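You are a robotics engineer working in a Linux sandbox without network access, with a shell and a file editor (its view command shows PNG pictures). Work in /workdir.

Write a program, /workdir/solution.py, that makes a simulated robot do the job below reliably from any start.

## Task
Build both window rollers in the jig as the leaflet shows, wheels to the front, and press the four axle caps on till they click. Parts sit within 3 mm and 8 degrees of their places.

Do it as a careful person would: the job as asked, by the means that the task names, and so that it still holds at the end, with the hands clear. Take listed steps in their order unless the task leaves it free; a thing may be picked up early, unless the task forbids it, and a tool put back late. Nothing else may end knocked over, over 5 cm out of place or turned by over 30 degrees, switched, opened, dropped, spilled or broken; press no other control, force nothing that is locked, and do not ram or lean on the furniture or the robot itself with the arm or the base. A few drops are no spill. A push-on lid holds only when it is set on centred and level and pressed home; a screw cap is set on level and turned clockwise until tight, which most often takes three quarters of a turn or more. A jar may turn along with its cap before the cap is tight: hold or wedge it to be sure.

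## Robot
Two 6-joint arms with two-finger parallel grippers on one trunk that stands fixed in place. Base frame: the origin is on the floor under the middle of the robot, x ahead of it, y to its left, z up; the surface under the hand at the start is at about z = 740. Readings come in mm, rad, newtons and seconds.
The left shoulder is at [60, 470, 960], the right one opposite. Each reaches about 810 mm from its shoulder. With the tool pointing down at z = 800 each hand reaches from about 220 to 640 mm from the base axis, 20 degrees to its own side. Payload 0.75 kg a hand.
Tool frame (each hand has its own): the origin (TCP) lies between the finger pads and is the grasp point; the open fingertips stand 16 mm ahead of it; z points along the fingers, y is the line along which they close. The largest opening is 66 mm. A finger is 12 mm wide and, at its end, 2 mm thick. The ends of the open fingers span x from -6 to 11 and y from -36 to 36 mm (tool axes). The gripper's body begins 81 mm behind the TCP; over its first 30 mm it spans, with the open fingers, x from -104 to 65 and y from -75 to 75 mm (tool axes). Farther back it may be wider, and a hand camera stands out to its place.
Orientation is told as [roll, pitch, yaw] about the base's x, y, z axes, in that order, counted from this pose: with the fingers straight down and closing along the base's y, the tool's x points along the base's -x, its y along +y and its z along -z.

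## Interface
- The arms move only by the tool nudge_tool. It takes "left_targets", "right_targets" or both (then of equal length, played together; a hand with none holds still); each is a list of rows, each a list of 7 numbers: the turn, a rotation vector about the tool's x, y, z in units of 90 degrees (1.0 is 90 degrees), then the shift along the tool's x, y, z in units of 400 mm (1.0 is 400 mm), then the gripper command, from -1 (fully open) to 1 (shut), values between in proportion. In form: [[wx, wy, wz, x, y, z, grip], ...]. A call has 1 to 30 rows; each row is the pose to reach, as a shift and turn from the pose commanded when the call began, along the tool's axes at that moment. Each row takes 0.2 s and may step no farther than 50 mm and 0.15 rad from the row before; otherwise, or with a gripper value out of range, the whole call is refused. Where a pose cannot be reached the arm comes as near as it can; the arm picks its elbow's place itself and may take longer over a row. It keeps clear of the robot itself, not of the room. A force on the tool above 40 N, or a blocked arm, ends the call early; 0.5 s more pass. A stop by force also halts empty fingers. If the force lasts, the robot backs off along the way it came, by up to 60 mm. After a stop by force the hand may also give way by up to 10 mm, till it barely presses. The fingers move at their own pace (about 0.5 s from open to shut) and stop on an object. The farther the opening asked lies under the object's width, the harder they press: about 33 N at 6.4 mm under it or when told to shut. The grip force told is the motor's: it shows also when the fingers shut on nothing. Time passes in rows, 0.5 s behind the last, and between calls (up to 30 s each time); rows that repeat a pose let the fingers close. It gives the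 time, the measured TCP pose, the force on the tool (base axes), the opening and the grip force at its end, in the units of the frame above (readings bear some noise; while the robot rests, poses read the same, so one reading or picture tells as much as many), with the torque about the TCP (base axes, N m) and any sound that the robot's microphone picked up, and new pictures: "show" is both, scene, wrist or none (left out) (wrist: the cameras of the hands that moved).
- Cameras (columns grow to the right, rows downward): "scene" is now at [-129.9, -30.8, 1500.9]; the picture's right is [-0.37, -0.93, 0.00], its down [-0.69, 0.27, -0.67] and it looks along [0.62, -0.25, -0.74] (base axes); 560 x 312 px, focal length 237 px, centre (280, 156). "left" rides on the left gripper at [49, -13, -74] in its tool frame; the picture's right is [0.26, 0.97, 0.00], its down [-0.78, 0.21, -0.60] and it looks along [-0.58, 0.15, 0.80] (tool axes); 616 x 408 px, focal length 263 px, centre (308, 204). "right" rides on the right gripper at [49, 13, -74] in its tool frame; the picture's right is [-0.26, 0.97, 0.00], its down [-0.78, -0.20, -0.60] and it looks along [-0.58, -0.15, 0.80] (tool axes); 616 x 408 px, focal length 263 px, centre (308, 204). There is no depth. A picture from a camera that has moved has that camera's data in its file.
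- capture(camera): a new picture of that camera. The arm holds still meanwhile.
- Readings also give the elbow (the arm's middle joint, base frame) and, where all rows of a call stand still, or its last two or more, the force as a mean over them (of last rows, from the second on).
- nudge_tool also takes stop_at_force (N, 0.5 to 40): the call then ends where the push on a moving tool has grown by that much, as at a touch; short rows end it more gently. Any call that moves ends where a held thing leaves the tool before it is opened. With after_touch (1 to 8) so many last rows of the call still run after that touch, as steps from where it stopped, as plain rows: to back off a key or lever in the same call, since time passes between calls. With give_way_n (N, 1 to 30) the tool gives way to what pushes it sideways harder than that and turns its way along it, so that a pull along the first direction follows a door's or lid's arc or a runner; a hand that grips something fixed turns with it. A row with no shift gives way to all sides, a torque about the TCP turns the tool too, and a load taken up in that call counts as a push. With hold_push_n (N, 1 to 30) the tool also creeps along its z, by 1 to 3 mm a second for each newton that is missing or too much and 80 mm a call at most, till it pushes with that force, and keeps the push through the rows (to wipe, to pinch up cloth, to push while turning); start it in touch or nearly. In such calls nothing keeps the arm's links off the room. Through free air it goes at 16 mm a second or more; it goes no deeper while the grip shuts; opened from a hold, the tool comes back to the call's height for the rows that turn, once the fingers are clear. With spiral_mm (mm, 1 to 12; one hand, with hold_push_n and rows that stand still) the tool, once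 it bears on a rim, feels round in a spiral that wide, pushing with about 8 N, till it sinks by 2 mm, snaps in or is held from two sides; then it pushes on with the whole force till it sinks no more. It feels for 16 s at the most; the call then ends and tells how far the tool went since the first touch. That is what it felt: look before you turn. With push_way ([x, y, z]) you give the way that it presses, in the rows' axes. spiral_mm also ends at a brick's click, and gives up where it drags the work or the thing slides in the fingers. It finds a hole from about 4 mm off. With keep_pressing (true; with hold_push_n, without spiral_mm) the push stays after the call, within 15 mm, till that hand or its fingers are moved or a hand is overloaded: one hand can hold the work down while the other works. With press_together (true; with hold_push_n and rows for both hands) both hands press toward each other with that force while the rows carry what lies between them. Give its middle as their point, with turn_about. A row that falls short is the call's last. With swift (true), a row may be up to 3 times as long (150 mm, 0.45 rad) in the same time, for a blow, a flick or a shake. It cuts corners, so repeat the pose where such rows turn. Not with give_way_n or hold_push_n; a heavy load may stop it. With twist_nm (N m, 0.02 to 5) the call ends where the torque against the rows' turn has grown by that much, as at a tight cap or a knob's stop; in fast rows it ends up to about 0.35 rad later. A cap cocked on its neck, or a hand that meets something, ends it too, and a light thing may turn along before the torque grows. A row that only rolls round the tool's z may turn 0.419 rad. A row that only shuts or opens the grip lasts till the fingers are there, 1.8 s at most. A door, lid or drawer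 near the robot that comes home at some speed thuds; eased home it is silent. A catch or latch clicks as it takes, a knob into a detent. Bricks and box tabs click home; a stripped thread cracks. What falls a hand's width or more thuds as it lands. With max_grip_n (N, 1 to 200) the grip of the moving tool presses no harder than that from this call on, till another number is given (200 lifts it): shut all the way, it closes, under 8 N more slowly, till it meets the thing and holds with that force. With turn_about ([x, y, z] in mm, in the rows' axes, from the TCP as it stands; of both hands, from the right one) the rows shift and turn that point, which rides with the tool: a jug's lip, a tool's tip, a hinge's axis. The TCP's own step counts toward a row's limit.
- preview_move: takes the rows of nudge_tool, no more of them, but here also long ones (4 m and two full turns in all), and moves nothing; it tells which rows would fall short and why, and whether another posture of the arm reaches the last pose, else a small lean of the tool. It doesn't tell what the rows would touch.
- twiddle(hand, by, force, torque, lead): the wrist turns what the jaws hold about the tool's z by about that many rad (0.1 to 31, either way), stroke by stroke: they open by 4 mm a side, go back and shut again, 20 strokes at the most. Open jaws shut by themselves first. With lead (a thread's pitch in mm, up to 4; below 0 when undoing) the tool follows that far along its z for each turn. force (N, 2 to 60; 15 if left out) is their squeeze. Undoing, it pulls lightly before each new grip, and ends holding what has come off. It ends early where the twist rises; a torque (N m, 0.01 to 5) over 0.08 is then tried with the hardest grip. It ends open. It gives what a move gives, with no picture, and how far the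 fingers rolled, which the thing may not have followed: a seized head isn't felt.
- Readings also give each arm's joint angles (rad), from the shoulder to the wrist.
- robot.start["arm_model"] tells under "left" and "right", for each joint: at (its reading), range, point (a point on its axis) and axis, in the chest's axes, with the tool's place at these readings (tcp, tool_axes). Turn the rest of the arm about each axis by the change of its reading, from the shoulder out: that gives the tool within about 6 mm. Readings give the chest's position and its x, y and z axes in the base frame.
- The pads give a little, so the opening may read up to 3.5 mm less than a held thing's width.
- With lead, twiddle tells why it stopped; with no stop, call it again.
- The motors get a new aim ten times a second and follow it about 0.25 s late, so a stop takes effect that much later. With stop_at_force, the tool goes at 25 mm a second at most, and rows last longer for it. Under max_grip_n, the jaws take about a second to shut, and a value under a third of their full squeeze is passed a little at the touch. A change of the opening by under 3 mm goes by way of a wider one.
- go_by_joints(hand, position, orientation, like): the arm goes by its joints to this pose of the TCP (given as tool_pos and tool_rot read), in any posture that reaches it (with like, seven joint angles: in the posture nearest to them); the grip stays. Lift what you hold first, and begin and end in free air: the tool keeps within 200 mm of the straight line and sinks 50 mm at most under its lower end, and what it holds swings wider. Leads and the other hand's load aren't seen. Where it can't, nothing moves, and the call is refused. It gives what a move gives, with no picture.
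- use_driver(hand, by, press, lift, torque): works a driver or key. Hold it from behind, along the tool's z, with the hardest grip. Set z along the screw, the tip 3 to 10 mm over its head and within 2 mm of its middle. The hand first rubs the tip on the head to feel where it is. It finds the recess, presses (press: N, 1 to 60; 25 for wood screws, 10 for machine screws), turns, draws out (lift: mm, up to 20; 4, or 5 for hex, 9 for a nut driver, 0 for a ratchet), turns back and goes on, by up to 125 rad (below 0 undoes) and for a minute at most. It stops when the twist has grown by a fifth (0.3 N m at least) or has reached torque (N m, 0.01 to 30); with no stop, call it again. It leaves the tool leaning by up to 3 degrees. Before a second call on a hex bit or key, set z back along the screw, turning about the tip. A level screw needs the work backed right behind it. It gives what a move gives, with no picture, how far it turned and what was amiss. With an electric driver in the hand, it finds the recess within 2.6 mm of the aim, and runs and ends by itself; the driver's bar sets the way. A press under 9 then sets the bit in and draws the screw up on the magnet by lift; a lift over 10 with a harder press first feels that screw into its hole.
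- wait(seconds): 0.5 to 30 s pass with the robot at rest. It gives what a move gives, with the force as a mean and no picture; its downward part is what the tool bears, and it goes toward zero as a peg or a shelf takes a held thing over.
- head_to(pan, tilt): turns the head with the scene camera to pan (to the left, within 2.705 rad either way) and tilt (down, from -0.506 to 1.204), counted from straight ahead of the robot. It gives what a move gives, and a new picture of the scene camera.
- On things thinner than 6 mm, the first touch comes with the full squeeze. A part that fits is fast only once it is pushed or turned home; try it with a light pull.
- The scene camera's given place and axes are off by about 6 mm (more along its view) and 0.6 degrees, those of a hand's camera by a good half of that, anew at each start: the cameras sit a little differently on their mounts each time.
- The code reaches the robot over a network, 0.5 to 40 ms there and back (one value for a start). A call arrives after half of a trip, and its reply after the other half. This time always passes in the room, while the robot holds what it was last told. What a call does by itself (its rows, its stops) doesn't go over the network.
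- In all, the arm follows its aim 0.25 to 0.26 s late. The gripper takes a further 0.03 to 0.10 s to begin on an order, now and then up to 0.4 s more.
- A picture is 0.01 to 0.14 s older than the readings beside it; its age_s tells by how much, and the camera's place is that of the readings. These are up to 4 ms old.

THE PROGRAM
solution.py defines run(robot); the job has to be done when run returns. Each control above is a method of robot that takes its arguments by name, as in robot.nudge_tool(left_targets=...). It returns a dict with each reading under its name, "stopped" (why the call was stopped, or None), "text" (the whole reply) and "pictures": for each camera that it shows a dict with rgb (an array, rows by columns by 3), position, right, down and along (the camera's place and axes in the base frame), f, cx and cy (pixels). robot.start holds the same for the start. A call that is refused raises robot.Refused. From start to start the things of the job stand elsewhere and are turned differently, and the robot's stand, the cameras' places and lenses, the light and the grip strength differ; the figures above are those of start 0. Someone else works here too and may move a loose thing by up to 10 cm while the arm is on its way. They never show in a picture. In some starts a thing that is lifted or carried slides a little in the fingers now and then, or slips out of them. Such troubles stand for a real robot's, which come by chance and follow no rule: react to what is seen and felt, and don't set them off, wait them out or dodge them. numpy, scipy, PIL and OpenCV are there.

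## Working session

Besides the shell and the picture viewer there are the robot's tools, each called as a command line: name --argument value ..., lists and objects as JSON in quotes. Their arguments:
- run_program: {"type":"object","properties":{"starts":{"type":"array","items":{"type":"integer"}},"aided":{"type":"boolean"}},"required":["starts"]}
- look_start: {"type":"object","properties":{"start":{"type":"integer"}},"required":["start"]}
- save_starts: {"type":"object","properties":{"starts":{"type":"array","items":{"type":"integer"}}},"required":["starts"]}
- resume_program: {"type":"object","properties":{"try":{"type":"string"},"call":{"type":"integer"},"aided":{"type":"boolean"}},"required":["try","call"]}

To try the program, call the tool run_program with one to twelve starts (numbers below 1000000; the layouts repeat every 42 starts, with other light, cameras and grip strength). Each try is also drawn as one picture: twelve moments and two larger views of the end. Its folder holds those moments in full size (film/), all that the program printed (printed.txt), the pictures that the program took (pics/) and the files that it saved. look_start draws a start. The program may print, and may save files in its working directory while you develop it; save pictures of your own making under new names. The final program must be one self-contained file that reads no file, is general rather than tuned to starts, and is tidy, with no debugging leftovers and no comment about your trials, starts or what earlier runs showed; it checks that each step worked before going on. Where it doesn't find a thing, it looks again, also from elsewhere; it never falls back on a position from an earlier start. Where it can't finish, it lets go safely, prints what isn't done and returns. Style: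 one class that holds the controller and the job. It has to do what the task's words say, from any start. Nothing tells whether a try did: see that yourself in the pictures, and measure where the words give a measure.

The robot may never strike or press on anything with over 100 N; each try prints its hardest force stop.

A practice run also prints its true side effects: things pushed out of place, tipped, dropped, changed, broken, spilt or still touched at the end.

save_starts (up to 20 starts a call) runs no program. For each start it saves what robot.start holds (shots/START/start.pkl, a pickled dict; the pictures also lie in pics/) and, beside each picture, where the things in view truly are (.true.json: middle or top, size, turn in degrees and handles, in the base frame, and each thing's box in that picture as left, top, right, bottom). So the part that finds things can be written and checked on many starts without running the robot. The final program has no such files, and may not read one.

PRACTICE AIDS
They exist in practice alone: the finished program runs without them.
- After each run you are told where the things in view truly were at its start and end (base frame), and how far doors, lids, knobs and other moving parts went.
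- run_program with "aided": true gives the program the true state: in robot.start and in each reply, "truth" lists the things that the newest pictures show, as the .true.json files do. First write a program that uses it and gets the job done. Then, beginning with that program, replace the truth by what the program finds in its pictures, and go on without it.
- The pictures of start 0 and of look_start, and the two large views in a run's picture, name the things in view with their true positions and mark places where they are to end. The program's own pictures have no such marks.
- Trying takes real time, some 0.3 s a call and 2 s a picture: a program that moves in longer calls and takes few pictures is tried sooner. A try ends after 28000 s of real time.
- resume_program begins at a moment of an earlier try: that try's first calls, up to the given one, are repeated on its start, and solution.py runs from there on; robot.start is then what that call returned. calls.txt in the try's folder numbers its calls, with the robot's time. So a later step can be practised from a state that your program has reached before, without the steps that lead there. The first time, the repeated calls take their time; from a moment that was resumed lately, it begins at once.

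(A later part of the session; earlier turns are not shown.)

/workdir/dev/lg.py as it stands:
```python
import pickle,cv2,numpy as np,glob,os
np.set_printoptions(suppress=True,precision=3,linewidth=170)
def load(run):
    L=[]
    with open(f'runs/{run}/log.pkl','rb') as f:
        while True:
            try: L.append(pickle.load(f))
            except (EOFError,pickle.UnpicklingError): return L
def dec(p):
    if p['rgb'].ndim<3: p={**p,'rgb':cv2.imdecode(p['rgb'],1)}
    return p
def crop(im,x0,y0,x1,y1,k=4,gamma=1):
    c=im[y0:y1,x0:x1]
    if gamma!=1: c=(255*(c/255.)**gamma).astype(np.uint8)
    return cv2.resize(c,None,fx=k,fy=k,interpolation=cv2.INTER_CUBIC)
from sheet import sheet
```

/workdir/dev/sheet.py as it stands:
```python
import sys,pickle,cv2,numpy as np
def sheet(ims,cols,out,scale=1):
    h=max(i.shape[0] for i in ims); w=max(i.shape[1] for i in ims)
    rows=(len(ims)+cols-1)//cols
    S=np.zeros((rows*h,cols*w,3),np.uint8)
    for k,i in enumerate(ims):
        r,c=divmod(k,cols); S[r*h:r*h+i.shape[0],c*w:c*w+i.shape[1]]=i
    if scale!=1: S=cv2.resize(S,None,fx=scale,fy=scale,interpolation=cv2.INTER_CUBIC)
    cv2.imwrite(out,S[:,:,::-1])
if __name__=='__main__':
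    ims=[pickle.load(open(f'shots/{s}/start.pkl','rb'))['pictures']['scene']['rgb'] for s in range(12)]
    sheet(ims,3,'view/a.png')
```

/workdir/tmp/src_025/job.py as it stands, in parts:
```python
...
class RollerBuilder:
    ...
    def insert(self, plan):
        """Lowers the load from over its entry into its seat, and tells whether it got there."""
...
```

```bash
cd /workdir && cat dev/replay.py dev/logw.py dev/long.py dev/ed.py; ls runs/025_start338; du -sh runs; awk 'length>120{print FILENAME": "FNR": "length}' src/*.py | wc -l; python3 -m pyflakes --version; python3 -m pycodestyle --version; python3 -m black --version
```

```text
"""replay.py RUN...: the survey's estimation on logged pictures"""
import sys,os,time; sys.path.insert(0,'dev')
from lg import *
from types import SimpleNamespace
G={}; os.makedirs('tmp',exist_ok=True)
src=''.join(open(f'src/{f}.py').read() for f in('kin','shapes','vision','find','plan','job'))+open('dev/hooks.py').read().replace("'trace.txt'","'tmp/trace%d.txt'"%os.getpid())
exec(compile(src,'sol','exec'),G); globals().update({k:v for k,v in G.items() if not k.startswith('__')})
KIND={'roller housing':'housing','gold cover plate':'plate','red spacer':'spacer','nylon wheel':'wheel','black axle cap':'cap'}
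ALL=pickle.load(open('dev/all.pkl','rb'))
def report(s,things):
    things=sorted(things,key=lambda t:t[0]!='jig')
    jig=flat(*ALL[s%42][0],740.); fix=jig@np.linalg.inv(things[0][1]); out=[]
    truth=[(KIND[t['name']],flat(*t['centre'][:2],740.,np.radians(t['yaw']))) for t in ALL[s%42][1] if t['name'] in KIND]
    P=[];Q=[];bad=[]
    for k,p in things[1:]:
        p=fix@p; d=[np.linalg.norm(t[:2,3]-p[:2,3])+1e3*(k_!=k) for k_,t in truth]; j=int(np.argmin(d))
        dy=np.degrees(yaw_of(np.linalg.inv(truth[j][1])@p)); per=360/KINDS[k].turns; dy=(dy+per/2)%per-per/2
        if d[j]>15 or (KINDS[k].turns<3 and abs(dy)>6): bad.append('%s d%.0f y%.0f'%(k,d[j],dy))
        else: out.append(d[j]); bad+=['(%s %.0f)'%(k,d[j])]*int(d[j]>4)
    return 'n %d err mean %.1f max %.1f'%(len(things)-1,np.mean(out),np.max(out))+' jig '+str((things[0][1]-jig)[:2,3].round(1))+' %.1f '%np.degrees(yaw_of(things[0][1]))+' '.join(bad)
if __name__=='__main__':
  for run in [a for a in sys.argv[1:] if a[0]!='-']:
    L=load(run); s=int(run.split('start')[1])
    if '-l' in sys.argv:
        o=[o for n,k,o in L if n=='survey'][0]; print(run,report(s,o['things'])); continue
    pics=[{**o,'pictures':{h:dec(p) for h,p in o['pictures'].items()}} for n,k,o in L[1:] if o.get('pictures')]
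    f=open(f'tmp/log.pkl','wb'); os.makedirs('runs/rp_'+run,exist_ok=True); f=open(f'runs/rp_{run}/log.pkl','wb')
    rb=SimpleNamespace(start=L[0][2],_put=lambda n,k,o: pickle.dump((n,k,o),f)); b=RollerBuilder(rb); t0=time.process_time()
    b.sync=b.drive=lambda *a,**k:None
    def look_at(arm,point,d):
        if not pics or arm.name not in pics[0]['pictures']: return None
        b.reading=pics.pop(0); G['_N'][0]+=1; rb._put('pic',{},b.reading); v=b.picture(arm); arm.calibrated or b.calibrate(arm,v); return v
    b.look_at=look_at; G['_say'](run); G['_N'][0]=0
    b.arms[0].parked=True; pics+=[pics[6]]*run.startswith('015')
    try: b.survey(); print(run,report(s,[(t.kind,t.pose) for t in b.things]),'cpu %.0f'%(time.process_time()-t0))
    except RuntimeError as e: print(run,e)
    f.close()
  os.replace('tmp/trace%d.txt'%os.getpid(),'tmp/trace.txt')


import pickle as _pickle, time as _time


class _Logged:
    def __init__(s, robot):
        s._r = robot; s.start = robot.start; s.Refused = robot.Refused
        s._f = open('log.pkl', 'wb'); s._t = _time.time(); s._put('start', {}, robot.start)
    def _put(s, name, k, o):
        o = dict(o)
        if o.get('pictures'):
            o['pictures'] = {c: {**p, 'rgb': cv2.imencode('.png', p['rgb'])[1]} for c, p in o['pictures'].items()}
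        o['real'] = _time.time() - s._t; o['cpu'] = _time.process_time()
        _pickle.dump((name, k, o), s._f); s._f.flush()
    def __getattr__(s, name):
        def call(**k):
            o = getattr(s._r, name)(**k); s._put(name, k, o); return o
        return call


_run = run


def run(robot):
    import signal, faulthandler
    limit = globals().get('_LIMIT', 1500)
    def late(*a): raise SystemError('watchdog')
    try:
        signal.signal(signal.SIGALRM, late); signal.alarm(limit)
    except ValueError: pass
    faulthandler.dump_traceback_later(limit + 30, exit=True, file=open('hang.txt', 'w'))
    _run(_Logged(robot))
    signal.alarm(0); faulthandler.cancel_dump_traceback_later()

_LIMIT = 4500
class Ed:
    def __init__(s,p): s.p='/workdir/src/'+p; s.s=open(s.p).read()
    def rep(s,a,b):
        assert s.s.count(a)==1,(s.s.count(a),a)
        s.s=s.s.replace(a,b); return s
    def between(s,a,b,new):
        i=s.s.index(a); j=s.s.index(b,i); s.s=s.s[:i]+new+s.s[j:]; return s
    def save(s): open(s.p,'w').write(s.s)
calls.txt
film
film.png
hang.txt
log.pkl
pics
printed.txt
solution.py
trace.txt
7.2G	runs
18
python3.13: No module named pyflakes
python3.13: No module named pycodestyle
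python3.13: No module named black
```

```bash
cd /workdir && cat dev/lg.py; cat > dev/same.py <<'EOF'
"""same.py RUN...: the current src must make the same calls as the logged run"""
import sys,time; sys.path.insert(0,'dev')
from lg import *
import numpy as np
src=''.join(open(f'src/{f}.py').read() for f in('kin','shapes','vision','find','plan','job'))
class Differs(Exception): pass
class Fake:
    class Refused(Exception): pass
    def __init__(s,L):
        s.start=L[0][2]; s.L=[e for e in L[1:] if e[0] not in('look','survey')]; s.n=0; s.worst=0
    def __getattr__(s,name):
        def call(**k):
            if s.n>=len(s.L): raise Differs('more calls')
            n,kk,o=s.L[s.n]; s.n+=1
            if n!=name or set(k)!=set(kk): raise Differs(f'call {s.n}: {name} {list(k)} vs {n} {list(kk)}')
            for a in k:
                if isinstance(k[a],str): continue
                if np.shape(k[a])!=np.shape(kk[a]): raise Differs(f'call {s.n}: shape')
                s.worst=max(s.worst,np.abs(np.array(k[a])-kk[a]).max())
                if s.worst>2e-3: raise Differs(f'call {s.n}: {a} differs by {s.worst}')
            return {**o,'pictures':{h:dec(p) for h,p in (o.get('pictures') or {}).items()}}
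        return call
for run in sys.argv[1:]:
    G={}; exec(compile(src,'sol','exec'),G); rb=Fake(load(run)); t=time.time()
    try: G['run'](rb); print(run,'SAME' if rb.n==len(rb.L) else 'SHORT',rb.n,len(rb.L),'worst %.1e'%rb.worst,'%.0fs'%(time.time()-t))
    except Differs as e: print(run,'DIFFERS',e)
EOF
(OMP_NUM_THREADS=1 OPENBLAS_NUM_THREADS=1 python3 dev/same.py 025_start338 & OMP_NUM_THREADS=1 OPENBLAS_NUM_THREADS=1 python3 dev/same.py 025_start328; wait)
```

```text
import pickle,cv2,numpy as np,glob,os
np.set_printoptions(suppress=True,precision=3,linewidth=170)
def load(run):
    L=[]
    with open(f'runs/{run}/log.pkl','rb') as f:
        while True:
            try: L.append(pickle.load(f))
            except (EOFError,pickle.UnpicklingError): return L
def dec(p):
    if p['rgb'].ndim<3: p={**p,'rgb':cv2.imdecode(p['rgb'],1)}
    return p
def crop(im,x0,y0,x1,y1,k=4,gamma=1):
    c=im[y0:y1,x0:x1]
    if gamma!=1: c=(255*(c/255.)**gamma).astype(np.uint8)
    return cv2.resize(c,None,fx=k,fy=k,interpolation=cv2.INTER_CUBIC)
from sheet import sheet
That did not work: the left arm was stopped: stopped in row 15 (left hand): the held thing left the tool; the commanded pose is now the measured one
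That did not work: the spacer is not in the fingers
That did not work: a spacer is not where it was seen
That did not work: the left arm cannot reach
That did not work: the right arm was stopped: stopped in row 7 (right hand): the held thing left the tool; the commanded pose is now the measured one
Both rollers are built.
025_start328 SAME 578 578 worst 0.0e+00 117s
That did not work: a housing is not where it was seen
That did not work: the spacer is not in the fingers
That did not work: a spacer is not where it was seen
That did not work: the right arm was stopped: stopped in row 7 (right hand): the held thing left the tool; the commanded pose is now the measured one
That did not work: the plate slipped out
Both rollers are built.
025_start338 SAME 750 750 worst 0.0e+00 195s
```

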